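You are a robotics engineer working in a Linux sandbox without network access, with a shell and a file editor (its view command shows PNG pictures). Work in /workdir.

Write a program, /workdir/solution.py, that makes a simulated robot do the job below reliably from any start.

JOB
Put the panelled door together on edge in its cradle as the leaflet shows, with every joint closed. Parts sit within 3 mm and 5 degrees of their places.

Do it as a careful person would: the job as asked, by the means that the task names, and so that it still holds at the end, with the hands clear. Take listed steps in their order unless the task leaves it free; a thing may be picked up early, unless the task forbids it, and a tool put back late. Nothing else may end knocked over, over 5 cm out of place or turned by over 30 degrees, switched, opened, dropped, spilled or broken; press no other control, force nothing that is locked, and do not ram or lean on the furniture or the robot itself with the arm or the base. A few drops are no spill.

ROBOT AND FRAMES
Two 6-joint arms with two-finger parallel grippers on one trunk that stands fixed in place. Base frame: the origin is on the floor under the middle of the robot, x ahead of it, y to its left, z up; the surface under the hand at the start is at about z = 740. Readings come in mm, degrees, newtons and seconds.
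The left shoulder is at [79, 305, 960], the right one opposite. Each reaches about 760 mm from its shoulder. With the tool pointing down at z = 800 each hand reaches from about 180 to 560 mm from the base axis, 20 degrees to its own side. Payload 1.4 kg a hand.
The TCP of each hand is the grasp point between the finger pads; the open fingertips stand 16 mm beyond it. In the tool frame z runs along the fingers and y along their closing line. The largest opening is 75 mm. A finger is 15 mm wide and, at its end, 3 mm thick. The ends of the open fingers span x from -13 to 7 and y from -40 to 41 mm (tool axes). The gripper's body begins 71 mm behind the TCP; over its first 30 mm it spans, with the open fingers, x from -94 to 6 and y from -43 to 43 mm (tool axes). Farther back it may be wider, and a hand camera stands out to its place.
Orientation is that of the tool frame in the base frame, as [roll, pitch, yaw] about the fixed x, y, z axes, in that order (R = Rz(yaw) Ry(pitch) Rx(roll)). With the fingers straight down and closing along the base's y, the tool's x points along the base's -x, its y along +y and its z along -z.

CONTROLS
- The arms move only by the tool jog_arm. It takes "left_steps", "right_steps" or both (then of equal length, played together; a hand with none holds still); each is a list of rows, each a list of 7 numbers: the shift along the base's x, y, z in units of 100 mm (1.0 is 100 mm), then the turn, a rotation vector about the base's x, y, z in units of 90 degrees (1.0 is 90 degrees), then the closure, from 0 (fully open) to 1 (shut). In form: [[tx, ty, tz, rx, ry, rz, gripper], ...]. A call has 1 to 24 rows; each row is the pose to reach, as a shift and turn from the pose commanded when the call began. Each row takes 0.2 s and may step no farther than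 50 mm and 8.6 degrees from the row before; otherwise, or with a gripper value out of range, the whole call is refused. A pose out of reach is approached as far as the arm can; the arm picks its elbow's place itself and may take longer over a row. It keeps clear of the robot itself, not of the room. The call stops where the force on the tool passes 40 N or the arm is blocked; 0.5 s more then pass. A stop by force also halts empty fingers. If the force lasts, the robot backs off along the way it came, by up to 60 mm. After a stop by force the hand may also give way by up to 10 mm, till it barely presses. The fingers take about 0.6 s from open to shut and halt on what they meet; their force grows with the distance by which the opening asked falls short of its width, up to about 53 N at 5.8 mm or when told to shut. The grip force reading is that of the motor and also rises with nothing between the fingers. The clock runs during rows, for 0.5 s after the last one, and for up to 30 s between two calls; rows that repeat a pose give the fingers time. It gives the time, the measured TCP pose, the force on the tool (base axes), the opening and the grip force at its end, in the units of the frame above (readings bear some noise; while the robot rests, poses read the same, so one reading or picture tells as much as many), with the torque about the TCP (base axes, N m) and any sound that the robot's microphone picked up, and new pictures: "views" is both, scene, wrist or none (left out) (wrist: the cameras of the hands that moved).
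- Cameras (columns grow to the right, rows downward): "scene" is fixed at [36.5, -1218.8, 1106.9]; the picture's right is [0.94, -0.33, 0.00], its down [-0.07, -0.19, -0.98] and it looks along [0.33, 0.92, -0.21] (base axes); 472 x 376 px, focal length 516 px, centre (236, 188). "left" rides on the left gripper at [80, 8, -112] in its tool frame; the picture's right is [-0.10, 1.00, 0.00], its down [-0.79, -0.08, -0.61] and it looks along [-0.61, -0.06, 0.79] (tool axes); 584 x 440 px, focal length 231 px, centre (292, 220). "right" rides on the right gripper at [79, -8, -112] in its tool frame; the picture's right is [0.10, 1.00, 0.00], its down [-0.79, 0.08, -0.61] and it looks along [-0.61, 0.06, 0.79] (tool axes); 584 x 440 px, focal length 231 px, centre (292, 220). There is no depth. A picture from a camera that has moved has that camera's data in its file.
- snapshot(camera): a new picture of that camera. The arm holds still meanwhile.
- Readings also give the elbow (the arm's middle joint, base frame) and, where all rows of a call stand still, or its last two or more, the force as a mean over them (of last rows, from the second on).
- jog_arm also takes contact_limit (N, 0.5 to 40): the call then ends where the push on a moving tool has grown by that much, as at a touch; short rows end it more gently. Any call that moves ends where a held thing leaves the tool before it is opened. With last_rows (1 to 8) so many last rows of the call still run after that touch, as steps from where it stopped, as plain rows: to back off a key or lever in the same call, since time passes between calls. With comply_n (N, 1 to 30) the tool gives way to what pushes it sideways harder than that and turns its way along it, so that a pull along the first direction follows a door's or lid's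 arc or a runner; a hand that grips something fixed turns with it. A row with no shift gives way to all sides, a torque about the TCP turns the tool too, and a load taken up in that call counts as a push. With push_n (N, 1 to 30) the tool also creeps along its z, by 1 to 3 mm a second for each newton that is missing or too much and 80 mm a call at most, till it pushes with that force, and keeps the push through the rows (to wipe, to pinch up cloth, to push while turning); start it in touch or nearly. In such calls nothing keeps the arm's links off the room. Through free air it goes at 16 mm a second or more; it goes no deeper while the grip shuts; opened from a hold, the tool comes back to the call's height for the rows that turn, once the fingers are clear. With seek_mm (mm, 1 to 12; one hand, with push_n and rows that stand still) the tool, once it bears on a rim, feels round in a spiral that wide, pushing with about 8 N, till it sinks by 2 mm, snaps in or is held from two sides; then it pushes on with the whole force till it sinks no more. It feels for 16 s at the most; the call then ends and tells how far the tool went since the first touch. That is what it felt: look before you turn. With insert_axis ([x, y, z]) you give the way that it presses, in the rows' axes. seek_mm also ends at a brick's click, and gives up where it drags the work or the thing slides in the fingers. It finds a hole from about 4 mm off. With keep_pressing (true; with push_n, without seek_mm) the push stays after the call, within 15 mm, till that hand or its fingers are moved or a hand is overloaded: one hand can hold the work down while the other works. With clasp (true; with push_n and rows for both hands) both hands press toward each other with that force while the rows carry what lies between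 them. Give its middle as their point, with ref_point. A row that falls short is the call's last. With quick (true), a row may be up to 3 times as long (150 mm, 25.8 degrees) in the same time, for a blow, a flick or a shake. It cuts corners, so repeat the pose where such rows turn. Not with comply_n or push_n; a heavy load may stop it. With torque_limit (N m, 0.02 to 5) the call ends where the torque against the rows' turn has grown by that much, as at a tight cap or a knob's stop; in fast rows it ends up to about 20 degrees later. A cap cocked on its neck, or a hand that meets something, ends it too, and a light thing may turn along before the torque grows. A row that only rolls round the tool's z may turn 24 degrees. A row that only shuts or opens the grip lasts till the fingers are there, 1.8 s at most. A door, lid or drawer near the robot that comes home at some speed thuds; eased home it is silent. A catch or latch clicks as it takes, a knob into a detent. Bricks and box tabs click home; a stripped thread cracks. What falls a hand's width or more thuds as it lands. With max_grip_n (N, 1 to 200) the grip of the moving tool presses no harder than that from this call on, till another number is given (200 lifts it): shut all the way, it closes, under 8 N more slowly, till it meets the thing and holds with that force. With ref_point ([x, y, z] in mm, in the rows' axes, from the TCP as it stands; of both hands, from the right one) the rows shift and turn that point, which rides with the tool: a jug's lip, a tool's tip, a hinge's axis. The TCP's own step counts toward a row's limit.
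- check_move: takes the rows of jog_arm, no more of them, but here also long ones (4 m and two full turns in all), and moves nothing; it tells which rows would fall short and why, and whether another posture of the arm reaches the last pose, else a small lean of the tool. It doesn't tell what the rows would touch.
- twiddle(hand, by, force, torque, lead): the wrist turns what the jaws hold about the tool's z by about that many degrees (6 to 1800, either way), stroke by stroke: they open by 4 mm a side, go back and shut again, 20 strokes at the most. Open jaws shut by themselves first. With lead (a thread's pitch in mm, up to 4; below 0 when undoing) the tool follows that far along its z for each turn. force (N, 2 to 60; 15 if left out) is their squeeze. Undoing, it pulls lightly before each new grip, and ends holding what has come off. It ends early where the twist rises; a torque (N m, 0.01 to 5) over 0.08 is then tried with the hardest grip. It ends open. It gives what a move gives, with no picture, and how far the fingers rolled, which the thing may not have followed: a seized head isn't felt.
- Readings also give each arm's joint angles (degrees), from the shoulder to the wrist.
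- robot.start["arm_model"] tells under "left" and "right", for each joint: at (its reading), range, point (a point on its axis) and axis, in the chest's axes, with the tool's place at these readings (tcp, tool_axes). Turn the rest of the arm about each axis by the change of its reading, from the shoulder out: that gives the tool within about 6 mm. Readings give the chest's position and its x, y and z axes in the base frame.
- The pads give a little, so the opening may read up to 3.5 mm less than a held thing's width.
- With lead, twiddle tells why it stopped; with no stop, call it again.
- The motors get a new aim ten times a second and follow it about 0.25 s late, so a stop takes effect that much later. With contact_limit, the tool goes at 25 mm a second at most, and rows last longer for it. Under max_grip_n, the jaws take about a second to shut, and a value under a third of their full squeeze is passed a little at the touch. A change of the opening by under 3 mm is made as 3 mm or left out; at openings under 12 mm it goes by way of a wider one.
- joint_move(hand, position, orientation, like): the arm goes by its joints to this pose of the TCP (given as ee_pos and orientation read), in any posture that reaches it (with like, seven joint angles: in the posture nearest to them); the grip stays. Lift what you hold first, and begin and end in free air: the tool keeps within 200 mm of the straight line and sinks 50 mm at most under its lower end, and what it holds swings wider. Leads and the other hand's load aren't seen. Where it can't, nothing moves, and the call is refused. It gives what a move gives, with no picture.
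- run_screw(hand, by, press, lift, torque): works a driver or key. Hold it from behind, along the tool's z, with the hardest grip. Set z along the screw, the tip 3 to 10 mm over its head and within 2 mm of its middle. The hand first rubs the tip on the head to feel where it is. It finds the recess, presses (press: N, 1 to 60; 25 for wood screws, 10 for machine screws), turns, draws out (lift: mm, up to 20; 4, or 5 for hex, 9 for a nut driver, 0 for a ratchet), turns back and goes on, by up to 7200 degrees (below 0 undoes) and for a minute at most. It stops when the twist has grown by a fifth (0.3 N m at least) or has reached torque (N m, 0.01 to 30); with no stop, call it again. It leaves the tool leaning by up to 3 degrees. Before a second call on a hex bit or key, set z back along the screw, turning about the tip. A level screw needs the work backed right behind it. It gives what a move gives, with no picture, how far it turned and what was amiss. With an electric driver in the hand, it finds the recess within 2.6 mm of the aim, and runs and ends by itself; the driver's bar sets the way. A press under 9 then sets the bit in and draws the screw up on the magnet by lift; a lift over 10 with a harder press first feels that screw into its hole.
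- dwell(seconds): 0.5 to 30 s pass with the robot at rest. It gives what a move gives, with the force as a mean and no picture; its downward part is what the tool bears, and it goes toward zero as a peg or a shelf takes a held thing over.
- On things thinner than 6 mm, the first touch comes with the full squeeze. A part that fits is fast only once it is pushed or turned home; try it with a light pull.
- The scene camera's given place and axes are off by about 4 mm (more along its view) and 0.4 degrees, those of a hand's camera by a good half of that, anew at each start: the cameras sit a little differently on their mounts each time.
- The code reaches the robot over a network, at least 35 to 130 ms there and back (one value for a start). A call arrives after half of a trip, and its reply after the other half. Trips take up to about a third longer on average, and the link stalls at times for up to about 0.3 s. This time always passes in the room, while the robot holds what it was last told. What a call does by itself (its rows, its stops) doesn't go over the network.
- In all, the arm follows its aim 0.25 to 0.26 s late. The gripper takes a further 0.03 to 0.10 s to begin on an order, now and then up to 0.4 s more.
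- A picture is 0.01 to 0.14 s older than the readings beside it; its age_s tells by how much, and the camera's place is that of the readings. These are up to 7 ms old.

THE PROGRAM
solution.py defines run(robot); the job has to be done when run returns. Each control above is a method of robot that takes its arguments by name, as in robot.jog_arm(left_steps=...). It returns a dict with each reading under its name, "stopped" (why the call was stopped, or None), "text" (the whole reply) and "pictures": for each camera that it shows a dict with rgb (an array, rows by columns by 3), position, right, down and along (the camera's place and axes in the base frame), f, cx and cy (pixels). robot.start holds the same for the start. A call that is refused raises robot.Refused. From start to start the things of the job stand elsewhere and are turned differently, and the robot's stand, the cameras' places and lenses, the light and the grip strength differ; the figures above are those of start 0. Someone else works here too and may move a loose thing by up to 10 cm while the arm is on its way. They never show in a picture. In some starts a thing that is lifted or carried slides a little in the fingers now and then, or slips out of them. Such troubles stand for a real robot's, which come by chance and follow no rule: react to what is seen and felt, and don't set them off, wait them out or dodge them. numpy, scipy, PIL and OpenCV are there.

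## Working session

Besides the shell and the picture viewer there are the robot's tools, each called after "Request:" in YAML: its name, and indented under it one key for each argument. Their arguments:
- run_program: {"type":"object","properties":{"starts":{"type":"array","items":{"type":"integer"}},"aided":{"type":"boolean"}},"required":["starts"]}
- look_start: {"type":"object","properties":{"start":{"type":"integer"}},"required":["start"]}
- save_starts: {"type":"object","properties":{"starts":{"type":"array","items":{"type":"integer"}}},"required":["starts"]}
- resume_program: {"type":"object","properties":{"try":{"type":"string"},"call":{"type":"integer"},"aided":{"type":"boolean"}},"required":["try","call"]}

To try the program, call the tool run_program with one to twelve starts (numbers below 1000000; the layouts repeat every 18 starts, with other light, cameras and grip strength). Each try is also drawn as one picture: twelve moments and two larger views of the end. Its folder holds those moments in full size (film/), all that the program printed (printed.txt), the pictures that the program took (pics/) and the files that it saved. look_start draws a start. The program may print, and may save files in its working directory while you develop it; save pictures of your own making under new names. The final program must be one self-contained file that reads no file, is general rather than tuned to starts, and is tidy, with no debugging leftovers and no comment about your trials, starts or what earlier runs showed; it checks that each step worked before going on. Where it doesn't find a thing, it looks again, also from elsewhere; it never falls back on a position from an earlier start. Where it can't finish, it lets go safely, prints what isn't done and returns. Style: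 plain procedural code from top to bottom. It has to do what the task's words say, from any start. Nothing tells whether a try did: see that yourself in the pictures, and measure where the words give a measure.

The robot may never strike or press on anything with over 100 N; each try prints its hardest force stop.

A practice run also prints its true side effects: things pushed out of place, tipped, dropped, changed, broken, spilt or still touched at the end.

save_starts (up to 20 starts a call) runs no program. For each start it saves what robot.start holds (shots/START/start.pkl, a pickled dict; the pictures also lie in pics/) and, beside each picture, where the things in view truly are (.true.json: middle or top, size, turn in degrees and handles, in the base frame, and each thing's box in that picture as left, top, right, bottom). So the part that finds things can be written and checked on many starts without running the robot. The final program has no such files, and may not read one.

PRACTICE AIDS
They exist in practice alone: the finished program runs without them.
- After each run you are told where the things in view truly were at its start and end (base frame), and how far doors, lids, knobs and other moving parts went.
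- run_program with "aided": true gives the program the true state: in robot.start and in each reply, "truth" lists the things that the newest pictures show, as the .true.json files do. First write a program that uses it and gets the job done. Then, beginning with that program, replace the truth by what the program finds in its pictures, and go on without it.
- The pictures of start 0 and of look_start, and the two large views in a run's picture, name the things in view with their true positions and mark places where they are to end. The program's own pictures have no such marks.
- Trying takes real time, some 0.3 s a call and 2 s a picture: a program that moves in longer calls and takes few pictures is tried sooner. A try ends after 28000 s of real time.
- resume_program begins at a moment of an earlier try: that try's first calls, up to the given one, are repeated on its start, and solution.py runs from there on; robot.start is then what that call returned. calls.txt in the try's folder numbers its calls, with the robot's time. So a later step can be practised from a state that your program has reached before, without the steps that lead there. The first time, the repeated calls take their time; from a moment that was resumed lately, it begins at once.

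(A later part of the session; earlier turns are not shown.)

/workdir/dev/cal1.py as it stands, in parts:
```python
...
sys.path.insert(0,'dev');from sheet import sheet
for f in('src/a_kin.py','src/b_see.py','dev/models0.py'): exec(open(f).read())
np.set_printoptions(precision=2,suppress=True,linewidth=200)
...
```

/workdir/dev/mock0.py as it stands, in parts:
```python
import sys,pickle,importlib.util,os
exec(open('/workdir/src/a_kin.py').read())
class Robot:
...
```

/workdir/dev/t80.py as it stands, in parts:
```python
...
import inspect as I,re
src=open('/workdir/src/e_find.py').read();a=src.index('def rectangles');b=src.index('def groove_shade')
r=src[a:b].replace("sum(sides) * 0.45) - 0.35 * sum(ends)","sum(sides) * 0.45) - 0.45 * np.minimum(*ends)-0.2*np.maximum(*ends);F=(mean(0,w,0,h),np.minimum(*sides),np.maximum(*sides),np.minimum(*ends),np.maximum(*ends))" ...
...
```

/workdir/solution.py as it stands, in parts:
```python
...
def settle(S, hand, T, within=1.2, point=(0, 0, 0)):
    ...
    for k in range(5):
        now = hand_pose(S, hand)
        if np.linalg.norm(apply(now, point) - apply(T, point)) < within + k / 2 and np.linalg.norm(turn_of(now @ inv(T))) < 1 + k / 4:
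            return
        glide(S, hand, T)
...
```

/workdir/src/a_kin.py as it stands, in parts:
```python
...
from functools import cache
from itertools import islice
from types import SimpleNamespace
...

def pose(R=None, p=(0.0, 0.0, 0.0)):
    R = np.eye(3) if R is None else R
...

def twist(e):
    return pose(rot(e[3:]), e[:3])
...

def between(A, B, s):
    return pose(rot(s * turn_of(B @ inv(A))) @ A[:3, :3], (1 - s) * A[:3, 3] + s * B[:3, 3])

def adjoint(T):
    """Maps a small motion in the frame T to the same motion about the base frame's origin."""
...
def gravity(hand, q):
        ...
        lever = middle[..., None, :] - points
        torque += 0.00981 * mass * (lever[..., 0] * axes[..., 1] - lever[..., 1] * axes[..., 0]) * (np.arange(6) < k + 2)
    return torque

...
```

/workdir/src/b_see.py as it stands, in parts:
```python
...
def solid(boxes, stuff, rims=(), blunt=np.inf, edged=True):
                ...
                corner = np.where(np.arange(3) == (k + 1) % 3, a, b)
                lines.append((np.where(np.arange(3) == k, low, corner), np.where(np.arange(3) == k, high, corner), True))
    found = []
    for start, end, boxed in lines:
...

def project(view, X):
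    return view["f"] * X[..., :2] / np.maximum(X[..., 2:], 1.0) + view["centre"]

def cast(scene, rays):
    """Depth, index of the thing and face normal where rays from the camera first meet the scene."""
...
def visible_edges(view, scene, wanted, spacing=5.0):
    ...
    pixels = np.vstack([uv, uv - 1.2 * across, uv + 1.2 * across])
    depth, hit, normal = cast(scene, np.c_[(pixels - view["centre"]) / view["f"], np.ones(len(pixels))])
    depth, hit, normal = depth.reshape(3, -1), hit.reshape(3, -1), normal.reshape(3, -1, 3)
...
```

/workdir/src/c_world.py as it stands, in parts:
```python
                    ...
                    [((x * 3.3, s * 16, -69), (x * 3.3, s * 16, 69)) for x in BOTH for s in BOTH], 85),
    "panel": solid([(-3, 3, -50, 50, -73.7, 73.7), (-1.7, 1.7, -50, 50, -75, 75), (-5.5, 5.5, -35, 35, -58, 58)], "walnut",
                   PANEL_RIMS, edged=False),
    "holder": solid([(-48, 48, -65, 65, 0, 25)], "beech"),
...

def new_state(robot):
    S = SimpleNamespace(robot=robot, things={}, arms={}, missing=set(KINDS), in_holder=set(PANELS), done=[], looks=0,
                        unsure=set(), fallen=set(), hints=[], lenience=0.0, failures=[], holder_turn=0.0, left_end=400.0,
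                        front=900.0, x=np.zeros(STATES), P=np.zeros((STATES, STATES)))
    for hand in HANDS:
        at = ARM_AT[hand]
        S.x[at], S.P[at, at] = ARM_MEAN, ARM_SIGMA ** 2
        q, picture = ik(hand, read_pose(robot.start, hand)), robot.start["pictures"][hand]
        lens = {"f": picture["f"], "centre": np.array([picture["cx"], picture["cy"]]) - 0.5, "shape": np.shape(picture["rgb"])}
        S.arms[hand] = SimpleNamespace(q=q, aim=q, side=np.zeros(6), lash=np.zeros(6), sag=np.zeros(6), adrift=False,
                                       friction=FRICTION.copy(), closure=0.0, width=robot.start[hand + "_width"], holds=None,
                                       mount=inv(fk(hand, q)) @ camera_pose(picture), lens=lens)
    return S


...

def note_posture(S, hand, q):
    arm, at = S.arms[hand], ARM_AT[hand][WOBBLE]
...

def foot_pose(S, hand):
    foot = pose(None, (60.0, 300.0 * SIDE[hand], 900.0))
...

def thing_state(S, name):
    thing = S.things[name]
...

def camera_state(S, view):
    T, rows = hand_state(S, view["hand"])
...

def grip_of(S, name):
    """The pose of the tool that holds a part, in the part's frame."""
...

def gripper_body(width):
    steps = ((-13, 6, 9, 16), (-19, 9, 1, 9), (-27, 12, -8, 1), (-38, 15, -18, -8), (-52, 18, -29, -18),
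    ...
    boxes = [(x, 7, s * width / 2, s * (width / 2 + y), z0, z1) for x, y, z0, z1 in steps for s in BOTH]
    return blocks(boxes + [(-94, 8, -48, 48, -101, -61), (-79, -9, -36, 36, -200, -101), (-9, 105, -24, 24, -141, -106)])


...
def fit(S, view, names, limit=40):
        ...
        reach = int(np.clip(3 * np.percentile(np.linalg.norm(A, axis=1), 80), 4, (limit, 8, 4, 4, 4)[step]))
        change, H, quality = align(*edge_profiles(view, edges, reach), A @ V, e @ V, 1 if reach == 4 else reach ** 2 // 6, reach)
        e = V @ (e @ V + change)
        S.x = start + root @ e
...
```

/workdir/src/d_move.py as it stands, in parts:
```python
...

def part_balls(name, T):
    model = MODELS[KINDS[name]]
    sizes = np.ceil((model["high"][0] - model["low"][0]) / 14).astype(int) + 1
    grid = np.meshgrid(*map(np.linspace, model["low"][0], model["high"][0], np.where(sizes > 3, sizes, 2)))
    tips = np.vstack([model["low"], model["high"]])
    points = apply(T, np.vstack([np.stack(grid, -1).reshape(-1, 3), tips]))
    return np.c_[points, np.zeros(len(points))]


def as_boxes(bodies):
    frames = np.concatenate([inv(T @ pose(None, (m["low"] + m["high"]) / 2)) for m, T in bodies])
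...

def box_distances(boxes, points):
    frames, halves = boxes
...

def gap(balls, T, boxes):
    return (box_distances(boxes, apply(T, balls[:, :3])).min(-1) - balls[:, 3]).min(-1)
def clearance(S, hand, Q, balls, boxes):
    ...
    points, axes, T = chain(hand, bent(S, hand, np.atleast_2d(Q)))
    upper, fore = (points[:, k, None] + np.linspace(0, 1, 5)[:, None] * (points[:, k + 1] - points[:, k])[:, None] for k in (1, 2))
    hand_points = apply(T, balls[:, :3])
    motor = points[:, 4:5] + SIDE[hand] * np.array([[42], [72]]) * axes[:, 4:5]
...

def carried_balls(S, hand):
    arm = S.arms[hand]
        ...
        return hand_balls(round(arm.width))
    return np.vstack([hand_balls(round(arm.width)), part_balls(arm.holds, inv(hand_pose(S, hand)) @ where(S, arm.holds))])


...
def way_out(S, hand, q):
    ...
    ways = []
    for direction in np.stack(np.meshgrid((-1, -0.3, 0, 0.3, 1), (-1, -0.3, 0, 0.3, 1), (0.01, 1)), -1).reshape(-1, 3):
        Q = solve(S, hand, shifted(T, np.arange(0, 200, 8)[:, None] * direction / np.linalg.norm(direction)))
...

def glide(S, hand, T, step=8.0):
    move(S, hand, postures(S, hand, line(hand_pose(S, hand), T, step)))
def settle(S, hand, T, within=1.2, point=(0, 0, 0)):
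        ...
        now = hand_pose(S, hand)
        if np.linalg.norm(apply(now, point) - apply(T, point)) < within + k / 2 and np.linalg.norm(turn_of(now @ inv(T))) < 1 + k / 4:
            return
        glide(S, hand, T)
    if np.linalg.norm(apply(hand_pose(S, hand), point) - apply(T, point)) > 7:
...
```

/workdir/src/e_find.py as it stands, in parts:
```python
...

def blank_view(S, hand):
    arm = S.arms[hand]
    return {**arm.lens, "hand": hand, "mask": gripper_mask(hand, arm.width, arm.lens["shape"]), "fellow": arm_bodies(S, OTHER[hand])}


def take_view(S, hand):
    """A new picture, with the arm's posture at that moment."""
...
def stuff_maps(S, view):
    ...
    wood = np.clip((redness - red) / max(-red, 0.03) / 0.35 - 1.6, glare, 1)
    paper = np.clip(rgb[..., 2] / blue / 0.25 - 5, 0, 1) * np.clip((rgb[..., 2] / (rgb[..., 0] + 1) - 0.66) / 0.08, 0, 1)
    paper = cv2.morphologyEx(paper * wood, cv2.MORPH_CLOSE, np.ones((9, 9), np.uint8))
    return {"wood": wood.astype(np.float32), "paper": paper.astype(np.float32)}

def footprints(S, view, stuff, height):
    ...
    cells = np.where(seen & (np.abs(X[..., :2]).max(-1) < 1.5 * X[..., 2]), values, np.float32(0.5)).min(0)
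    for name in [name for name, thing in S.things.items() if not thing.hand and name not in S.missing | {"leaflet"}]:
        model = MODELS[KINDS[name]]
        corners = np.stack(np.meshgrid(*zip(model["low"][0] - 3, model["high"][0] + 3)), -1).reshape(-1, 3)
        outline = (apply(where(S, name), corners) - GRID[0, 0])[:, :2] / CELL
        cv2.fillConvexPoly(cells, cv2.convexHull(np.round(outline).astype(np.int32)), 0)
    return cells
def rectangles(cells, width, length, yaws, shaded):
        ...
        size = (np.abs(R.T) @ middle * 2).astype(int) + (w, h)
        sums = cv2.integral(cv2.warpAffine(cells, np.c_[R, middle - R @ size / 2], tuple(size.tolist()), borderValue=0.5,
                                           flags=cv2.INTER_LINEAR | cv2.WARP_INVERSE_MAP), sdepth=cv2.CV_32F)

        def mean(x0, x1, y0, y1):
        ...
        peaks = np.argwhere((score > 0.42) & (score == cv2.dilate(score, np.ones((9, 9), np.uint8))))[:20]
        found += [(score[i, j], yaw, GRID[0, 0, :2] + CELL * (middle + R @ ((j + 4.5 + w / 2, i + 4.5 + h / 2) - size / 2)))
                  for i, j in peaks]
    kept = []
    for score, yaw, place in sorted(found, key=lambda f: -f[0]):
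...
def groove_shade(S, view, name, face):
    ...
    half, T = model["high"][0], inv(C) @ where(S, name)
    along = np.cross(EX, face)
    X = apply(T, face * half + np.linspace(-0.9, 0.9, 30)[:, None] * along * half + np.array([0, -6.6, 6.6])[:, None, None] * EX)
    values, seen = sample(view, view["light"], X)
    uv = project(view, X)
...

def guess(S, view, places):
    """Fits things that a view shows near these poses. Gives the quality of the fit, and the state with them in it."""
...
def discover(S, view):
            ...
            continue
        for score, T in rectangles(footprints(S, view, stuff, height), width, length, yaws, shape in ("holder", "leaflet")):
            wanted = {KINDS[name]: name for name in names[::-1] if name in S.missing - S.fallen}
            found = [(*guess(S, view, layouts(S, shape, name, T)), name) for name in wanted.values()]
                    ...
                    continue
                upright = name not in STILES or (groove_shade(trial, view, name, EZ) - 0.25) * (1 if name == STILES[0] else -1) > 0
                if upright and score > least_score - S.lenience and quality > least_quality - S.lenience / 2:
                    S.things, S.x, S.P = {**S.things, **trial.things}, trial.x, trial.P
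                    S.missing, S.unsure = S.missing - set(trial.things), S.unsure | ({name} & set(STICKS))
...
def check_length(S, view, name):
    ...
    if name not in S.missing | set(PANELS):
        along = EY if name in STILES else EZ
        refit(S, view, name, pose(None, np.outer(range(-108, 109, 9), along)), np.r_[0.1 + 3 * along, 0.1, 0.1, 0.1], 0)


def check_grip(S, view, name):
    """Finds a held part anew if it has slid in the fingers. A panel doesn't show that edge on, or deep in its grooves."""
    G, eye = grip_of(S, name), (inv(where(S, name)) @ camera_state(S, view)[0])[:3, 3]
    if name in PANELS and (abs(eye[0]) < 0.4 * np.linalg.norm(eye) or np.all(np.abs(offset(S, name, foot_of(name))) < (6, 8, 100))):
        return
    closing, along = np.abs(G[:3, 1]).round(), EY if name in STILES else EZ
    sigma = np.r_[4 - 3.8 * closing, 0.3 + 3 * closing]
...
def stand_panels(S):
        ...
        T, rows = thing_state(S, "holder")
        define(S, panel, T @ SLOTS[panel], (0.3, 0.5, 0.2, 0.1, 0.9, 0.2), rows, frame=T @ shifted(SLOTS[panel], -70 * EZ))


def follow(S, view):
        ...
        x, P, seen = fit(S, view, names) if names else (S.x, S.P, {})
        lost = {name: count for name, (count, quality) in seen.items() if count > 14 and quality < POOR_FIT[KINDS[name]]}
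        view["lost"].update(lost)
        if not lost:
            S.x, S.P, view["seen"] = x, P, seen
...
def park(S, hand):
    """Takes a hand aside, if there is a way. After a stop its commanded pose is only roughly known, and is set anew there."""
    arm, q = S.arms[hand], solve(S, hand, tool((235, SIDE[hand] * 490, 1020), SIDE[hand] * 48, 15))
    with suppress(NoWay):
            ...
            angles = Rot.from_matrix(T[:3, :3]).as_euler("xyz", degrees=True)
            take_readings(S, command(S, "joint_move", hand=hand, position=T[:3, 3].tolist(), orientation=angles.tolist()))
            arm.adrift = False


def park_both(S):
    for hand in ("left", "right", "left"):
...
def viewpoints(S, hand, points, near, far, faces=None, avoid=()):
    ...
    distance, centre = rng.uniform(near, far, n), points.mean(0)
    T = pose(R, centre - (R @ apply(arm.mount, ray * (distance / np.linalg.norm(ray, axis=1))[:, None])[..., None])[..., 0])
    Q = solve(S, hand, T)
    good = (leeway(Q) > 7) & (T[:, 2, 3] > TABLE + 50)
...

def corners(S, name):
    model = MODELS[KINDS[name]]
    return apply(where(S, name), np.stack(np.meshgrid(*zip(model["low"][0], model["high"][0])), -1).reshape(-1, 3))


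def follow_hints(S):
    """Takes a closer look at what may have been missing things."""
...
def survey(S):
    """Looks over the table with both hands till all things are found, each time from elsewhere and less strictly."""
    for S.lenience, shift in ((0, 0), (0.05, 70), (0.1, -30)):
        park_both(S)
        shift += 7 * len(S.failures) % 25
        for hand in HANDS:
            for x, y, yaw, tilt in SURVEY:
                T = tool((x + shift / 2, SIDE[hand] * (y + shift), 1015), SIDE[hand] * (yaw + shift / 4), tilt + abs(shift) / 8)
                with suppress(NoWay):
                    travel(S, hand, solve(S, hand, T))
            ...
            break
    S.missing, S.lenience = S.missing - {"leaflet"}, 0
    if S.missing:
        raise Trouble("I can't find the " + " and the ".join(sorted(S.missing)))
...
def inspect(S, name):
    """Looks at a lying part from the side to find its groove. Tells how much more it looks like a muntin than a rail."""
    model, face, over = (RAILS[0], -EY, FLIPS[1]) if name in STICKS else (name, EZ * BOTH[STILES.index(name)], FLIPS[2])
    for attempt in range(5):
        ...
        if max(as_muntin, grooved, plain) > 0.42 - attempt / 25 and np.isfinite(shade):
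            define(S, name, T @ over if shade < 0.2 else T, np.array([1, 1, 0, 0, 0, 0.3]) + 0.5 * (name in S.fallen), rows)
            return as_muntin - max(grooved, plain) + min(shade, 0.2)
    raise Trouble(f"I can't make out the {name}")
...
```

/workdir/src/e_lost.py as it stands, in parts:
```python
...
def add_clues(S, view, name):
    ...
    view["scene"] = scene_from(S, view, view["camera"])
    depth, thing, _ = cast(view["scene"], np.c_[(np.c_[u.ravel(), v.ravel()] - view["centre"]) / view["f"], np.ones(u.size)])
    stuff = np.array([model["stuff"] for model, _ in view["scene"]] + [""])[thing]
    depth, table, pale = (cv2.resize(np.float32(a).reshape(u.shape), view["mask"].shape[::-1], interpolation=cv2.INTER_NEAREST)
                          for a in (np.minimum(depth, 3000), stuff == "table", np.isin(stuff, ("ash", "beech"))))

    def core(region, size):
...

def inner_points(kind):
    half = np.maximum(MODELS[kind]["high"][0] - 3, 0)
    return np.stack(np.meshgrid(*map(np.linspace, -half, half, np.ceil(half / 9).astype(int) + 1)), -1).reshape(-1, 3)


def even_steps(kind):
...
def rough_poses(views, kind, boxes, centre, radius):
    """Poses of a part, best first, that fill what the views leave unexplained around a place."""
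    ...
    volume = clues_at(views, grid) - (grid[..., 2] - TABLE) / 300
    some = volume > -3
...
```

```bash
cd /workdir; cat > dev/tidy1.py <<'E'
exec(open('/workdir/dev/sub.py').read())
def doc(f,head,text):
    sub(f,head+'\n',head+'\n    """'+text+'"""\n')
f='src/a_kin.py'
doc(f,'def pose(R=None, p=(0.0, 0.0, 0.0)):','The 4 x 4 matrix for a rotation and a position, or many of them.')
doc(f,'def twist(e):','The pose for six numbers: a shift and a rotation vector.')
doc(f,'def between(A, B, s):','The pose at the share s of the way from A to B.')
sub(f,'''        torque += 0.00981 * mass * (lever[..., 0] * axes[..., 1] - lever[..., 1] * axes[..., 0]) * (np.arange(6) < k + 2)
''','''        arm = lever[..., 0] * axes[..., 1] - lever[..., 1] * axes[..., 0]
        torque += 0.00981 * mass * arm * (np.arange(6) < k + 2)
''')
f='src/b_see.py'
sub(f,'''                lines.append((np.where(np.arange(3) == k, low, corner), np.where(np.arange(3) == k, high, corner), True))
''','''                start, end = np.where(np.arange(3) == k, [low, high], corner)
                lines.append((start, end, True))
''')
doc(f,'def project(view, X):',"The pixels of points that are given in the camera's frame.")
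f='src/c_world.py'
sub(f,'''    "panel": solid([(-3, 3, -50, 50, -73.7, 73.7), (-1.7, 1.7, -50, 50, -75, 75), (-5.5, 5.5, -35, 35, -58, 58)], "walnut",
                   PANEL_RIMS, edged=False),''','''    "panel": solid([(-3, 3, -50, 50, -73.7, 73.7), (-1.7, 1.7, -50, 50, -75, 75), (-5.5, 5.5, -35, 35, -58, 58)],
                   "walnut", PANEL_RIMS, edged=False),''')
sub(f,'''def new_state(robot):
    S = SimpleNamespace(robot=robot, things={}, arms={}, missing=set(KINDS), in_holder=set(PANELS), done=[], looks=0,
                        unsure=set(), fallen=set(), hints=[], lenience=0.0, failures=[], holder_turn=0.0, left_end=400.0,
                        front=900.0, x=np.zeros(STATES), P=np.zeros((STATES, STATES)))
''','''def new_state(robot):
    """All that is known of the arms and the things. The filter's estimate is x, and its covariance P."""
    S = SimpleNamespace(robot=robot, things={}, arms={}, x=np.zeros(STATES), P=np.zeros((STATES, STATES)),
                        missing=set(KINDS), unsure=set(), fallen=set(), in_holder=set(PANELS), done=[],
                        hints=[], failures=[], looks=0, lenience=0.0, holder_turn=0.0, left_end=400.0, front=900.0)
''')
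sub(f,'''        lens = {"f": picture["f"], "centre": np.array([picture["cx"], picture["cy"]]) - 0.5, "shape": np.shape(picture["rgb"])}
        S.arms[hand] = SimpleNamespace(q=q, aim=q, side=np.zeros(6), lash=np.zeros(6), sag=np.zeros(6), adrift=False,
                                       friction=FRICTION.copy(), closure=0.0, width=robot.start[hand + "_width"], holds=None,
                                       mount=inv(fk(hand, q)) @ camera_pose(picture), lens=lens)
''','''        lens = {"f": picture["f"], "centre": np.array([picture["cx"], picture["cy"]]) - 0.5,
                "shape": np.shape(picture["rgb"])}
        S.arms[hand] = SimpleNamespace(q=q, aim=q, side=np.zeros(6), lash=np.zeros(6), sag=np.zeros(6), adrift=False,
                                       friction=FRICTION.copy(), closure=0.0, width=robot.start[hand + "_width"],
                                       holds=None, mount=inv(fk(hand, q)) @ camera_pose(picture), lens=lens)
''')
doc(f,'def note_posture(S, hand, q):',"Takes in new joint readings: the scatter is unknown again, and the backlash has followed the motion.")
doc(f,'def foot_pose(S, hand):',"How far an arm's foot is off, as a motion of the base frame, and the place of that foot.")
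doc(f,'def thing_state(S, name):',"A thing's true pose, and how it moves with each error.")
doc(f,'def camera_state(S, view):',"The true pose of a view's camera, and how it moves with each error.")
doc(f,'def gripper_body(width):',"A gripper with this opening, and its camera, as boxes in the tool's frame.")
sub(f,'''    return blocks(boxes + [(-94, 8, -48, 48, -101, -61), (-79, -9, -36, 36, -200, -101), (-9, 105, -24, 24, -141, -106)])
''','''    boxes += [(-94, 8, -48, 48, -101, -61), (-79, -9, -36, 36, -200, -101), (-9, 105, -24, 24, -141, -106)]
    return blocks(boxes)
''')
sub(f,'''        change, H, quality = align(*edge_profiles(view, edges, reach), A @ V, e @ V, 1 if reach == 4 else reach ** 2 // 6, reach)
''','''        tries = 1 if reach == 4 else reach ** 2 // 6
        change, H, quality = align(*edge_profiles(view, edges, reach), A @ V, e @ V, tries, reach)
''')
f='src/d_move.py'
doc(f,'def part_balls(name, T):',"Points on a part at the pose T, as balls of no size.")
doc(f,'def as_boxes(bodies):',"The boxes of bodies, as the transforms into their own frames and their half sizes.")
doc(f,'def box_distances(boxes, points):',"The distance from each point to each box; negative inside.")
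doc(f,'def gap(balls, T, boxes):',"How near the balls come to the boxes at each of the poses T.")
doc(f,'def carried_balls(S, hand):',"A gripper and what it holds, as balls in the tool's frame.")
doc(f,'def glide(S, hand, T, step=8.0):',"Moves the tool straight to a pose.")
sub(f,'''    upper, fore = (points[:, k, None] + np.linspace(0, 1, 5)[:, None] * (points[:, k + 1] - points[:, k])[:, None] for k in (1, 2))
''','''    upper, fore = (np.linspace(points[:, k], points[:, k + 1], 5, axis=1) for k in (1, 2))
''')
sub(f,'''    return np.vstack([hand_balls(round(arm.width)), part_balls(arm.holds, inv(hand_pose(S, hand)) @ where(S, arm.holds))])
''','''    return np.vstack([hand_balls(round(arm.width)), part_balls(arm.holds, inv(grip_of(S, arm.holds)))])
''')
sub(f,'''        if np.linalg.norm(apply(now, point) - apply(T, point)) < within + k / 2 and np.linalg.norm(turn_of(now @ inv(T))) < 1 + k / 4:
            return
''','''        shift, turn = np.linalg.norm([apply(now, point) - apply(T, point), turn_of(now @ inv(T))], axis=1)
        if shift < within + k / 2 and turn < 1 + k / 4:
            return
''')
f='src/e_find.py'
sub(f,'''def blank_view(S, hand):
    arm = S.arms[hand]
    return {**arm.lens, "hand": hand, "mask": gripper_mask(hand, arm.width, arm.lens["shape"]), "fellow": arm_bodies(S, OTHER[hand])}
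''','''def blank_view(S, hand):
    """A view without a picture: the lens, and what the robot itself hides."""
    arm = S.arms[hand]
    mask = gripper_mask(hand, arm.width, arm.lens["shape"])
    return {**arm.lens, "hand": hand, "mask": mask, "fellow": arm_bodies(S, OTHER[hand])}
''')
sub(f,'''    paper = np.clip(rgb[..., 2] / blue / 0.25 - 5, 0, 1) * np.clip((rgb[..., 2] / (rgb[..., 0] + 1) - 0.66) / 0.08, 0, 1)
    paper = cv2.morphologyEx(paper * wood, cv2.MORPH_CLOSE, np.ones((9, 9), np.uint8))
''','''    bright = np.clip(rgb[..., 2] / blue / 0.25 - 5, 0, 1)
    white = np.clip((rgb[..., 2] / (rgb[..., 0] + 1) - 0.66) / 0.08, 0, 1)
    paper = cv2.morphologyEx(bright * white * wood, cv2.MORPH_CLOSE, np.ones((9, 9), np.uint8))
''')
sub(f,'''        corners = np.stack(np.meshgrid(*zip(model["low"][0] - 3, model["high"][0] + 3)), -1).reshape(-1, 3)
        outline = (apply(where(S, name), corners) - GRID[0, 0])[:, :2] / CELL
''','''        outline = (corners(S, name, 3) - GRID[0, 0])[:, :2] / CELL
''')
sub(f,'''name not in S.missing | {"leaflet"}]:
        model = MODELS[KINDS[name]]
''','''name not in S.missing | {"leaflet"}]:
''')
sub(f,'''def corners(S, name):
    model = MODELS[KINDS[name]]
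    return apply(where(S, name), np.stack(np.meshgrid(*zip(model["low"][0], model["high"][0])), -1).reshape(-1, 3))


''','')
sub('src/c_world.py','''def grip_of(S, name):''','''def corners(S, name, margin=0):
    """Where the corners of a thing's main box are."""
    model = MODELS[KINDS[name]]
    return apply(where(S, name), lattice(*zip(model["low"][0] - margin, model["high"][0] + margin)))


def grip_of(S, name):''')
sub('src/a_kin.py','''def adjoint(T):''','''def lattice(xs, ys, zs):
    """All points with these coordinates."""
    return np.stack(np.meshgrid(xs, ys, zs), -1).reshape(-1, 3)


def adjoint(T):''')
sub('src/d_move.py','''    grid = np.meshgrid(*map(np.linspace, model["low"][0], model["high"][0], np.where(sizes > 3, sizes, 2)))
    tips = np.vstack([model["low"], model["high"]])
    points = apply(T, np.vstack([np.stack(grid, -1).reshape(-1, 3), tips]))
''','''    grid = lattice(*map(np.linspace, model["low"][0], model["high"][0], np.where(sizes > 3, sizes, 2)))
    points = apply(T, np.vstack([grid, model["low"], model["high"]]))
''')
sub('src/d_move.py','''np.stack(np.meshgrid((-1, -0.3, 0, 0.3, 1), (-1, -0.3, 0, 0.3, 1), (0.01, 1)), -1).reshape(-1, 3):''','''lattice((-1, -0.3, 0, 0.3, 1), (-1, -0.3, 0, 0.3, 1), (0.01, 1)):''')
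sub(f,'''        sums = cv2.integral(cv2.warpAffine(cells, np.c_[R, middle - R @ size / 2], tuple(size.tolist()), borderValue=0.5,
                                           flags=cv2.INTER_LINEAR | cv2.WARP_INVERSE_MAP), sdepth=cv2.CV_32F)
''','''        upright = cv2.warpAffine(cells, np.c_[R, middle - R @ size / 2], tuple(size.tolist()), borderValue=0.5,
                                 flags=cv2.INTER_LINEAR | cv2.WARP_INVERSE_MAP)
        sums = cv2.integral(upright, sdepth=cv2.CV_32F)
''')
sub(f,'''        found += [(score[i, j], yaw, GRID[0, 0, :2] + CELL * (middle + R @ ((j + 4.5 + w / 2, i + 4.5 + h / 2) - size / 2)))
                  for i, j in peaks]
''','''        for i, j in peaks:
            cell = middle + R @ ((j + 4.5 + w / 2, i + 4.5 + h / 2) - size / 2)
            found.append((score[i, j], yaw, GRID[0, 0, :2] + CELL * cell))
''')
sub(f,'''    along = np.cross(EX, face)
    X = apply(T, face * half + np.linspace(-0.9, 0.9, 30)[:, None] * along * half + np.array([0, -6.6, 6.6])[:, None, None] * EX)
''','''    middle = face * half + np.linspace(-0.9, 0.9, 30)[:, None] * np.cross(EX, face) * half
    X = apply(T, np.array([middle, middle - 6.6 * EX, middle + 6.6 * EX]))
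''')
sub(f,'''        for score, T in rectangles(footprints(S, view, stuff, height), width, length, yaws, shape in ("holder", "leaflet")):
''','''        cells = footprints(S, view, stuff, height)
        for score, T in rectangles(cells, width, length, yaws, shape in ("holder", "leaflet")):
''')
sub(f,'''                upright = name not in STILES or (groove_shade(trial, view, name, EZ) - 0.25) * (1 if name == STILES[0] else -1) > 0
                if upright and score > least_score - S.lenience and quality > least_quality - S.lenience / 2:
''','''                good = score > least_score - S.lenience and quality > least_quality - S.lenience / 2
                if good and (name not in STILES or groove_fits(trial, view, name)):
''')
sub(f,'''def guess(S, view, places):''','''def groove_fits(S, view, stile):
    """Whether a stile's top is as it should be: grooved for the bottom stile, and plain for the top stile."""
    shade = groove_shade(S, view, stile, EZ)
    return shade > 0.25 if stile == "bottom stile" else shade < 0.25


def guess(S, view, places):''')
sub(f,'''        along = EY if name in STILES else EZ
        refit(S, view, name, pose(None, np.outer(range(-108, 109, 9), along)), np.r_[0.1 + 3 * along, 0.1, 0.1, 0.1], 0)
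''','''        along = EY if name in STILES else EZ
        shifts = pose(None, np.outer(range(-108, 109, 9), along))
        refit(S, view, name, shifts, np.r_[0.1 + 3 * along, 0.1, 0.1, 0.1], 0)
''')
sub(f,'''    """Finds a held part anew if it has slid in the fingers. A panel doesn't show that edge on, or deep in its grooves."""
    G, eye = grip_of(S, name), (inv(where(S, name)) @ camera_state(S, view)[0])[:3, 3]
    if name in PANELS and (abs(eye[0]) < 0.4 * np.linalg.norm(eye) or np.all(np.abs(offset(S, name, foot_of(name))) < (6, 8, 100))):
        return
''','''    """Finds a held part anew if it has slid in the fingers. A panel can't show that edge on, or deep in its grooves."""
    G, eye = grip_of(S, name), (inv(where(S, name)) @ camera_state(S, view)[0])[:3, 3]
    if name in PANELS:
        edge_on = abs(eye[0]) < 0.4 * np.linalg.norm(eye)
        if edge_on or np.all(np.abs(offset(S, name, foot_of(name))) < (6, 8, 100)):
            return
''')
sub(f,'''        define(S, panel, T @ SLOTS[panel], (0.3, 0.5, 0.2, 0.1, 0.9, 0.2), rows, frame=T @ shifted(SLOTS[panel], -70 * EZ))
''','''        foot = T @ shifted(SLOTS[panel], -70 * EZ)
        define(S, panel, T @ SLOTS[panel], (0.3, 0.5, 0.2, 0.1, 0.9, 0.2), rows, frame=foot)
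''')
sub(f,'''        lost = {name: count for name, (count, quality) in seen.items() if count > 14 and quality < POOR_FIT[KINDS[name]]}
''','''        lost = {name: count for name, (count, quality) in seen.items()
                if count > 14 and quality < POOR_FIT[KINDS[name]]}
''')
sub(f,'''    """Takes a hand aside, if there is a way. After a stop its commanded pose is only roughly known, and is set anew there."""
''','''    """Takes a hand aside, if there is a way. Its commanded pose, only roughly known after a stop, is set anew there."""
''')
sub(f,'''            take_readings(S, command(S, "joint_move", hand=hand, position=T[:3, 3].tolist(), orientation=angles.tolist()))
''','''            reply = command(S, "joint_move", hand=hand, position=T[:3, 3].tolist(), orientation=angles.tolist())
            take_readings(S, reply)
''')
doc(f,'def park_both(S):',"Takes both hands aside. The left one tries again, in case the right one was in its way.")
sub(f,'''    T = pose(R, centre - (R @ apply(arm.mount, ray * (distance / np.linalg.norm(ray, axis=1))[:, None])[..., None])[..., 0])
''','''    target = apply(arm.mount, ray * (distance / np.linalg.norm(ray, axis=1))[:, None])
    T = pose(R, centre - (R @ target[..., None])[..., 0])
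''')
sub(f,'''    for S.lenience, shift in ((0, 0), (0.05, 70), (0.1, -30)):
        park_both(S)
        shift += 7 * len(S.failures) % 25
        for hand in HANDS:
            for x, y, yaw, tilt in SURVEY:
                T = tool((x + shift / 2, SIDE[hand] * (y + shift), 1015), SIDE[hand] * (yaw + shift / 4), tilt + abs(shift) / 8)
''','''    for S.lenience, shift in ((0, 0), (0.05, 70), (0.1, -30)):
        park_both(S)
        shift += S.surveys * 7 % 25
        for hand, s in SIDE.items():
            for x, y, yaw, tilt in SURVEY:
                T = tool((x + shift / 2, s * (y + shift), 1015), s * (yaw + shift / 4), tilt + abs(shift) / 8)
''')
sub(f,'''    S.missing, S.lenience = S.missing - {"leaflet"}, 0
''','''    S.missing, S.lenience, S.surveys = S.missing - {"leaflet"}, 0, S.surveys + 1
''')
sub('src/c_world.py','''                        hints=[], failures=[], looks=0, lenience=0.0, holder_turn=0.0, left_end=400.0, front=900.0)
''','''                        hints=[], failures=[], looks=0, surveys=0, lenience=0.0,
                        holder_turn=0.0, left_end=400.0, front=900.0)
''')
sub(f,'''    """Looks at a lying part from the side to find its groove. Tells how much more it looks like a muntin than a rail."""
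''','''    """Looks at a lying part from the side to find its groove. Tells how much more it is like a muntin than a rail."""
''')
sub(f,'''            define(S, name, T @ over if shade < 0.2 else T, np.array([1, 1, 0, 0, 0, 0.3]) + 0.5 * (name in S.fallen), rows)
''','''            sigma = np.array([1, 1, 0, 0, 0, 0.3]) + 0.5 * (name in S.fallen)
            define(S, name, T @ over if shade < 0.2 else T, sigma, rows)
''')
f='src/e_lost.py'
sub(f,'''    depth, thing, _ = cast(view["scene"], np.c_[(np.c_[u.ravel(), v.ravel()] - view["centre"]) / view["f"], np.ones(u.size)])
''','''    depth, thing, _ = cast(view["scene"], rays_through(view, np.c_[u.ravel(), v.ravel()]))
''')
sub('src/b_see.py','''cast(scene, np.c_[(pixels - view["centre"]) / view["f"], np.ones(len(pixels))])''','''cast(scene, rays_through(view, pixels))''')
sub('src/b_see.py','''def cast(scene, rays):''','''def rays_through(view, pixels):
    return np.c_[(pixels - view["centre"]) / view["f"], np.ones(len(pixels))]


def cast(scene, rays):''')
sub(f,'''    depth, table, pale = (cv2.resize(np.float32(a).reshape(u.shape), view["mask"].shape[::-1], interpolation=cv2.INTER_NEAREST)
                          for a in (np.minimum(depth, 3000), stuff == "table", np.isin(stuff, ("ash", "beech"))))
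''','''    size = view["mask"].shape[::-1]
    depth, table, pale = (cv2.resize(np.float32(a).reshape(u.shape), size, interpolation=cv2.INTER_NEAREST)
                          for a in (np.minimum(depth, 3000), stuff == "table", np.isin(stuff, ("ash", "beech"))))
''')
sub(f,'''def inner_points(kind):
    half = np.maximum(MODELS[kind]["high"][0] - 3, 0)
    return np.stack(np.meshgrid(*map(np.linspace, -half, half, np.ceil(half / 9).astype(int) + 1)), -1).reshape(-1, 3)
''','''def inner_points(kind):
    """Points that lie a little inside a part."""
    half = np.maximum(MODELS[kind]["high"][0] - 3, 0)
    return lattice(*map(np.linspace, -half, half, np.ceil(half / 9).astype(int) + 1))
''')
sub(f,'''    rng, inner, low = np.random.default_rng(len(views)), inner_points(kind), np.r_[centre[:2] - radius, TABLE - 1.5 * VOXEL]
''','''    rng, inner = np.random.default_rng(len(views)), inner_points(kind)
    low = np.r_[centre[:2] - radius, TABLE - 1.5 * VOXEL]
''')
sub(f,'''    volume[some] -= 5 * np.concatenate([box_distances(boxes, part).min(-1) < -2.6 for part in np.array_split(grid[some], 99)])
''','''    inside = np.concatenate([box_distances(boxes, part).min(-1) < -2.6 for part in np.array_split(grid[some], 99)])
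    volume[some] -= 5 * inside
''')
sub(f,'''            astray = max(abs(gap(part_balls(name, T), pose(), boxes)) - 4, 0) + 99 * (box_distances(boxes, T[:3, 3]).min() < 1)
''','''            astray = max(abs(gap(part_balls(name, T), pose(), boxes)) - 4, 0)
            astray += 99 * (box_distances(boxes, T[:3, 3]).min() < 1)
''')
E
python3 dev/tidy1.py; awk 'length>120 {print FILENAME":"FNR": "length}' src/*.py | tr '\n' ' '
```

```text
src/f_grasp.py:39: 123 src/f_grasp.py:53: 121 src/f_grasp.py:73: 139 src/f_grasp.py:113: 123 src/f_grasp.py:121: 121 src/f_grasp.py:134: 130 src/f_grasp.py:135: 130 src/f_grasp.py:205: 124 src/f_grasp.py:214: 127 src/f_grasp.py:224: 139 src/g_work.py:26: 139 src/g_work.py:61: 125 src/g_work.py:72: 122 src/g_work.py:145: 124 src/g_work.py:168: 123 src/g_work.py:257: 123 src/g_work.py:258: 137 src/g_work.py:263: 121 src/g_work.py:277: 123 src/g_work.py:412: 136 src/g_work.py:423: 121 src/g_work.py:448: 124 src/g_work.py:463: 127 src/g_work.py:509: 121 src/g_work.py:512: 138 src/g_work.py:518: 124 src/g_work.py:523: 121 src/g_work.py:645: 135 
```

```bash
cd /workdir; cat > dev/tidy2.py <<'E'
exec(open('/workdir/dev/sub.py').read())
def doc(f,head,text):
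    sub(f,head+'\n',head+'\n    """'+text+'"""\n')
f='src/f_grasp.py'
doc(f,'def seat(S, name):',"A part's pose in the finished door.")
doc(f,'def backed(T, distance):',"A tool pose drawn back along its fingers.")
sub(f,'''                 for yaw in (90, -90) for tilt in range(-90, 101, 5) for y in range(-40, 41, 10) for z in (66, 52, 36, 15)]
''','''                 for yaw, tilt, y, z in product((90, -90), range(-90, 101, 5), range(-40, 41, 10), (66, 52, 36, 15))]
''')
sub(f,'''                 for yaw in (0, 180) for tilt in range(45, 101, 5) for z in range(-45, 58, 14)]
''','''                 for yaw, tilt, z in product((0, 180), range(45, 101, 5), range(-45, 58, 14))]
''')
sub(f,'''                 for yaw in (90, -90) for tilt in range(-30, 81, 5) for y in range(-108, 109, 18) for z in (3, 10)]
''','''                 for yaw, tilt, y, z in product((90, -90), range(-30, 81, 5), range(-108, 109, 18), (3, 10))]
''')
sub('src/a_kin.py','from itertools import islice','from itertools import islice, product')
sub(f,'''    room, apart = leeway(Q).min(-1), gap(hand_balls(0)[:15], fk(hand, Q), as_boxes([(blocks([STAND]), pose())])).min(-1)
''','''    room = leeway(Q).min(-1)
    apart = gap(hand_balls(0)[:15], fk(hand, Q), as_boxes([(blocks([STAND]), pose())])).min(-1)
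''')
sub(f,'''    return sum(3 * np.exp(-np.linalg.norm(turn_of(T @ inv(failed)), axis=-1) / 18 - np.linalg.norm((T - failed)[..., :3, 3], axis=-1) / 80)
               for part, failer, failed in S.failures if (part, failer) == (name, hand))
''','''    cost = 0
    for part, failer, failed in S.failures:
        if (part, failer) == (name, hand):
            turn, shift = np.linalg.norm([turn_of(T @ inv(failed)), (T - failed)[..., :3, 3]], axis=-1)
            cost += 3 * np.exp(-turn / 18 - shift / 80)
    return cost
''')
doc(f,'def pick_poses(T):',"For each grasping pose: itself, two poses on the way to it, and the one that lifts the part.")
doc(f,'def pick_grasps(S, name):',"The grasps that may pick a part up as it lies now, and how little each is liked.")
sub(f,'''        return np.all(clearance(S, hand, solve(S, hand, poses[k, :3]), hand_balls(round(opening[k])), boxes) > (0.5, 3, 6))
''','''        Q = solve(S, hand, poses[k, :3])
        return np.all(clearance(S, hand, Q, hand_balls(round(opening[k])), boxes) > (0.5, 3, 6))
''')
sub(f,'''    """The cost of each grasp at the part's seat, and how far over the seat each has to let go (None: no room at all)."""
    kind, goal = KINDS[name], seat(S, name)
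''','''    """The cost of each grasp at the part's seat, and how far over the seat each has to let go (None: no room)."""
    kind, goal, depth = KINDS[name], seat(S, name), DEPTH[KINDS[name]]
''')
sub(f,'''    ups = np.linspace(0, DEPTH[kind], 13 if kind == "panel" else 3)
''','''    ups = np.linspace(0, depth, 13 if kind == "panel" else 3)
''')
sub(f,'''    entry = turned(shifted(goal, (DEPTH[kind] + 10) * EZ), -LEAN.get(kind, 0) * EY, apply(goal, foot_of(name)) + DEPTH[kind] * EZ)
    poses = np.stack([shifted(goal, highest * EZ) @ G, shifted(goal, (DEPTH[kind] + 6) * EZ) @ G, shifted(entry, 18 * EZ) @ G], 1)
''','''    entry = turned(shifted(goal, (depth + 10) * EZ), -LEAN.get(kind, 0) * EY, apply(goal, foot_of(name)) + depth * EZ)
    poses = np.stack([shifted(T, up * EZ) @ G for T, up in ((goal, highest), (goal, depth + 6), (entry, 18))], 1)
''')
doc(f,'def meeting_places():',"Poses in the air between the hands in which a part may be passed on.")
sub(f,'''        puts[hand] = sorted((stage(put_cost[k] + dislike[k] + height(k) / 25, hand, flip @ G[k], flip, height(k))
                             for k, in cheapest(put_cost + dislike, lambda k: height(k) is not None, 60) for flip in flips),
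                            key=lambda put: put.cost)[:100]
''','''        holds = [stage(put_cost[k] + dislike[k] + height(k) / 25, hand, flip @ G[k], flip, height(k))
                 for k, in cheapest(put_cost + dislike, lambda k: height(k) is not None, 60) for flip in flips]
        puts[hand] = sorted(holds, key=lambda put: put.cost)[:100]
''')
sub(f,'''        takes[hand] = [stage(take_cost[k] + first_dislike[k] / 4, hand, first[k]) for k, in cheapest(take_cost, has_room, 120)]
''','''        takes[hand] = [stage(take_cost[k] + first_dislike[k] / 4, hand, first[k])
                       for k, in cheapest(take_cost, has_room, 120)]
''')
sub(f,'''    if not plans:
        for hand in HANDS:
            middle = [stage(cost / 4, OTHER[hand], grasp) for grasp, cost in zip(*all_grasps(kind))]
            middle = [middle[k] for k in np.random.default_rng(0).permutation(len(middle))[:240]]
            onward = [plan for k in range(0, 240, 48) for plan in passes(S, name, middle[k:k + 48], puts[hand] if takes[hand] else [], 12)]
            plans += passes(S, name, takes[hand], onward, 1)
''','''    if not plans:
        plans = [plan for hand in HANDS if takes[hand] for plan in regrasps(S, name, takes[hand], puts[hand])]
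''')
sub(f,'''def plan_part(S, name):''','''def regrasps(S, name, takes, puts):
    """The best way for a hand to change its hold on a part, by passing it to the other hand and back."""
    middle = [stage(cost / 4, OTHER[takes[0].hand], grasp) for grasp, cost in zip(*all_grasps(KINDS[name]))]
    middle = [middle[k] for k in np.random.default_rng(0).permutation(len(middle))[:240]]
    onward = [plan for k in range(0, 240, 48) for plan in passes(S, name, middle[k:k + 48], puts, 12)]
    return passes(S, name, takes, onward, 1)


def plan_part(S, name):''')
f='src/g_work.py'
sub(f,'''    if name in RAILS and abs(S.arms[hand].width - GRIP_WIDTH["muntin"] + 0.6) < 1.2 and not S.things[name].hand and "muntin" not in S.done:
''','''    like_muntin = abs(S.arms[hand].width - GRIP_WIDTH["muntin"] + 0.6) < 1.2
    if name in RAILS and like_muntin and not S.things[name].hand and "muntin" not in S.done:
''')
sub(f,'''        if name not in PANELS and gap(part_balls(name, where(trial, name)), pose(None, 5 * EZ), obstacles(S, skip=name)) < 3:
''','''        room = gap(part_balls(name, where(trial, name)), pose(None, 5 * EZ), obstacles(S, skip=name))
        if name not in PANELS and room < 3:
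''')
sub(f,'''            options += [(cost + take_cost[k], hand, poses[k], angle) for k, in cheapest(take_cost + dislike, has_room, 1)]
''','''            options += [(cost + take_cost[k], hand, poses[k], angle)
                        for k, in cheapest(take_cost + dislike, has_room, 1)]
''')
sub(f,'''    """Ways to take a panel that lies about flat: one hand presses on its far tongue, the other gets under the near one."""
''','''    """Ways to take a panel that lies flat: one hand presses on its far tongue, the other gets under the near one."""
''')
sub(f,'''                for j in islice(fitting, 1):
                    yield cost[k] + help_cost[j], hand, *(inv(T) @ P for P in (paths[k], presses[j, 0], F, raised[k]))
''','''                for j in islice(fitting, 1):
                    poses = paths[k], presses[j, 0], F, upright[k]
                    yield cost[k] + help_cost[j], hand, *(inv(T) @ P for P in poses)
''')
sub(f,'''        raised, presses = turns @ inv(F) @ T,''','''        upright, presses = turns @ inv(F) @ T,''')
sub(f,'''MODELS["panel"], raised[k])''','''MODELS["panel"], upright[k])''')
sub(f,'''    _, hand, path, touch, edge, raised = best''','''    _, hand, path, touch, edge, upright = best''')
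sub(f,'''    path, touch, pivot, raised = (T @ P for P in (path, touch, edge @ pose(None, -18 * EX), raised))''','''    path, touch, pivot, upright = (T @ P for P in (path, touch, edge @ pose(None, -18 * EX), upright))''')
sub(f,'''        define(S, name, raised, 1.0)
        close_on(S, name, hand, inv(raised) @ path[3])''','''        define(S, name, upright, 1.0)
        close_on(S, name, hand, inv(upright) @ path[3])''')
doc(f,'def can_take(S, name):',"Whether a hand could easily pick a fallen part up or scoop it.")
sub(f,'''    for way in [length * rot(angle * EZ) @ EX for length in (45, 80, 120, 170, 230) for angle in range(0, 360, 20)]:
        path, trial = np.linspace(0, way, 9), fork(S)
        room = gap(part_balls(name, T), pose(None, path + 4 * EZ), boxes)
        define(trial, name, laid(name, shifted(T, way)), 0.1)
        if (room.min() < min(room[0] - 1, 2) or gap(part_balls(name, where(trial, name)), pose(None, 8 * EZ), boxes) < 6
                or (T[:3, 3] + way)[0] < min(S.front + 40, T[0, 3]) or not can_take(trial, name)):
            continue
        poses = shifted(starts[:, None], np.vstack([path[::2] + 10 * EZ, 45 * EZ, way + 45 * EZ]))
        cost = np.array([awkward(S, hand, poses) + shunned(S, name, hand, starts) + 4 * starts[:, 2, 2] for hand in HANDS])
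        for h, k in cheapest(cost, lambda h, k: clearance(S, HANDS[h], solve(S, HANDS[h], poses[k]), hand_balls(0), boxes).min() > 6, 1):
            yield HANDS[h], starts[k], way
''','''    for length, angle in product((45, 80, 120, 170, 230), range(0, 360, 20)):
        way = length * rot(angle * EZ) @ EX
        path, trial = np.linspace(0, way, 9), fork(S)
        room = gap(part_balls(name, T), pose(None, path + 4 * EZ), boxes)
        if room.min() < min(room[0] - 1, 2) or T[0, 3] + way[0] < min(S.front + 40, T[0, 3]):
            continue
        define(trial, name, laid(name, shifted(T, way)), 0.1)
        if gap(part_balls(name, where(trial, name)), pose(None, 8 * EZ), boxes) < 6 or not can_take(trial, name):
            continue
        poses = shifted(starts[:, None], np.vstack([path[::2] + 10 * EZ, 45 * EZ, way + 45 * EZ]))
        options = []
        for hand in HANDS:
            cost = awkward(S, hand, poses) + shunned(S, name, hand, starts) + 4 * starts[:, 2, 2]
            options += [(cost[k], hand, k) for k in roomy(S, hand, poses, cost, 0, boxes, 6, 1)]
        for _, hand, k in sorted(options)[:1]:
            yield hand, starts[k], way
''')
sub(f,'''    """Drags a fallen part to a better place, with the shut fingertips pressed on its top. Tells whether there is one."""
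''','''    """Drags a fallen part to a better place, with shut fingertips pressed on its top. Tells whether there is one."""
''')
sub(f,'''            bear(S, hand, line(hand_pose(S, hand), shifted(start, shift), 8), force, apply(hand_pose(S, hand), FINGERTIPS))
''','''            now = hand_pose(S, hand)
            bear(S, hand, line(now, shifted(start, shift), 8), force, apply(now, FINGERTIPS))
''')
sub(f,'''def fetch(S, name):''','''# ---------------------------------------------------------------- fetching parts

def fetch(S, name):''')
doc(f,'def hand_over(S, name, plan):',"Passes a part on to the other hand. The giver lets go only once the taker has it.")
doc(f,'def raised(S, name, up, aside=(0, 0)):',"A part's pose over its seat.")
doc(f,'def slide(S, name, T, force=(0, 0, 0), steps=4, point=(0, 0, 0)):',"Leads a held part straight to a pose, while it pushes with a force.")
sub(f,'''        define(S, name, T, (0.3, 0.4, 0.25, pitch, 0.15 + amount, 0.1), thing_state(S, carrier)[1], frame=T @ pose(None, foot_of(name)))
''','''        sigma = 0.3, 0.4, 0.25, pitch, 0.15 + amount, 0.1
        define(S, name, T, sigma, thing_state(S, carrier)[1], frame=T @ pose(None, foot_of(name)))
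''')
doc(f,'def watch(S, eyes, amount=0.6):',"Looks at the work with these hands, allowing for some sway of the door.")
sub(f,'''    """Leads the stile into the cradle, which has no chamfer: one edge first, against an end and a side, then upright."""
''','''    """Leads the stile into the sharp-edged cradle: one edge first, against an end and a side, then upright."""
''')
sub(f,'''    """Pushes a part down toward a pose while the push circles and the part turns to and fro, so that it slips off edges."""
''','''    """Pushes a part down toward a pose. The push circles and the part turns to and fro, so that it slips off edges."""
''')
sub(f,'''    return ends(S, name) - (np.array([offset(S, stick, 75 * EZ) * (1, 1, 0) for stick in UNDER[name]]) if name in UNDER else 0)
''','''    if name not in UNDER:
        return ends(S, name)
    return ends(S, name) - [offset(S, stick, 75 * EZ) * (1, 1, 0) for stick in UNDER[name]]
''')
sub(f,'''    if (abs(miss) > 4.5 and height > DEPTH["panel"] - 2) or np.abs(off[:, :2]).max() > 9 or height > DEPTH["panel"] + 10:
        return False
    for out in -np.sign(miss) * np.array([0, 1, -1, 1, 0]):
        goal = leaning(seat(S, name), foot, out * (PLAY_OF_FRAME + 4.5 + 1.5 * attempt) * EX, (-side * TILT, 2.5 * out, 1.5 * side * out))
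        creep(S, name, goal, 2, foot, DEPTH["panel"] - (5 if out else 45))
''','''    depth, sweep = DEPTH["panel"], PLAY_OF_FRAME + 4.5 + 1.5 * attempt
    if (abs(miss) > 4.5 and height > depth - 2) or np.abs(off[:, :2]).max() > 9 or height > depth + 10:
        return False
    for out in -np.sign(miss) * np.array([0, 1, -1, 1, 0]):
        goal = leaning(seat(S, name), foot, out * sweep * EX, (-side * TILT, 2.5 * out, 1.5 * side * out))
        creep(S, name, goal, 2, foot, depth - (5 if out else 45))
''')
sub(f,'''    """Sweeps the top stile across the frame till the tenons ride in its groove, and along till they find their mortises."""
''','''    """Sweeps the top stile across the frame till the tenons ride in its groove, then along to their mortises."""
''')
sub(f,'''        goal = leaning(seat(S, name), foot, (x * (PLAY_OF_FRAME + 2.5 + attempt), y * (9 + attempt), 0), (0, 2.5 * x, 0))
''','''        sweep = x * (PLAY_OF_FRAME + 2.5 + attempt), y * (9 + attempt), 0
        goal = leaning(seat(S, name), foot, sweep, (0, 2.5 * x, 0))
''')
doc(f,'def entered(S, name):',"Whether both ends of a part have sunk into the openings under them.")
doc(f,'def put_in(S, name, plan):',"Mates a held part with the door and lets it go. Each new try is watched from another side.")
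sub(f,'''def face_colours(S, view, name):''','''# ---------------------------------------------------------------- checking the door

def face_colours(S, view, name):''')
sub(f,'''        view = go_look(S, HANDS, np.vstack([corners(S, name) for name in S.done]), 190, 340, np.array([(-0.8, 0, 0.6), (0.8, 0, 0.6)]))
''','''        points = np.vstack([corners(S, name) for name in S.done])
        view = go_look(S, HANDS, points, 190, 340, np.array([(-0.8, 0, 0.6), (0.8, 0, 0.6)]))
''')
sub(f,'''        doubts = {name for name in doubts if not (fills_bay(S, view, name) if name in PANELS else
                                                  name in view["seen"] and ends(S, name)[:, 2].max() < 2)}
''','''        doubts = {name for name in doubts if not seated(S, view, name)}
''')
sub(f,'''def check_door(S):''','''def seated(S, view, name):
    """Whether a view shows a part in its seat, with its joints closed."""
    if name in PANELS:
        return fills_bay(S, view, name)
    return name in view["seen"] and ends(S, name)[:, 2].max() < 2


def check_door(S):''')
doc(f,'def run(robot):',"Fetches the parts in order, puts each in and checks the door. After a setback it frees the arms and goes on.")
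E
python3 dev/tidy2.py; awk 'length>120 {print FILENAME":"FNR": "length}' src/*.py | tr '\n' ' '; python3 dev/build.py final; python3 -m pyflakes solution.py 2>&1 | head; python3 dev/build.py ex11; time timeout 550 python3 dev/mock2.py 3 | tail -3
```

```text
src/f_grasp.py:55: 121 src/g_work.py:148: 124 
python3.13: No module named pyflakes
The door is together.
real	0m19.353s
user	0m22.784s
sys	0m1.101s
```

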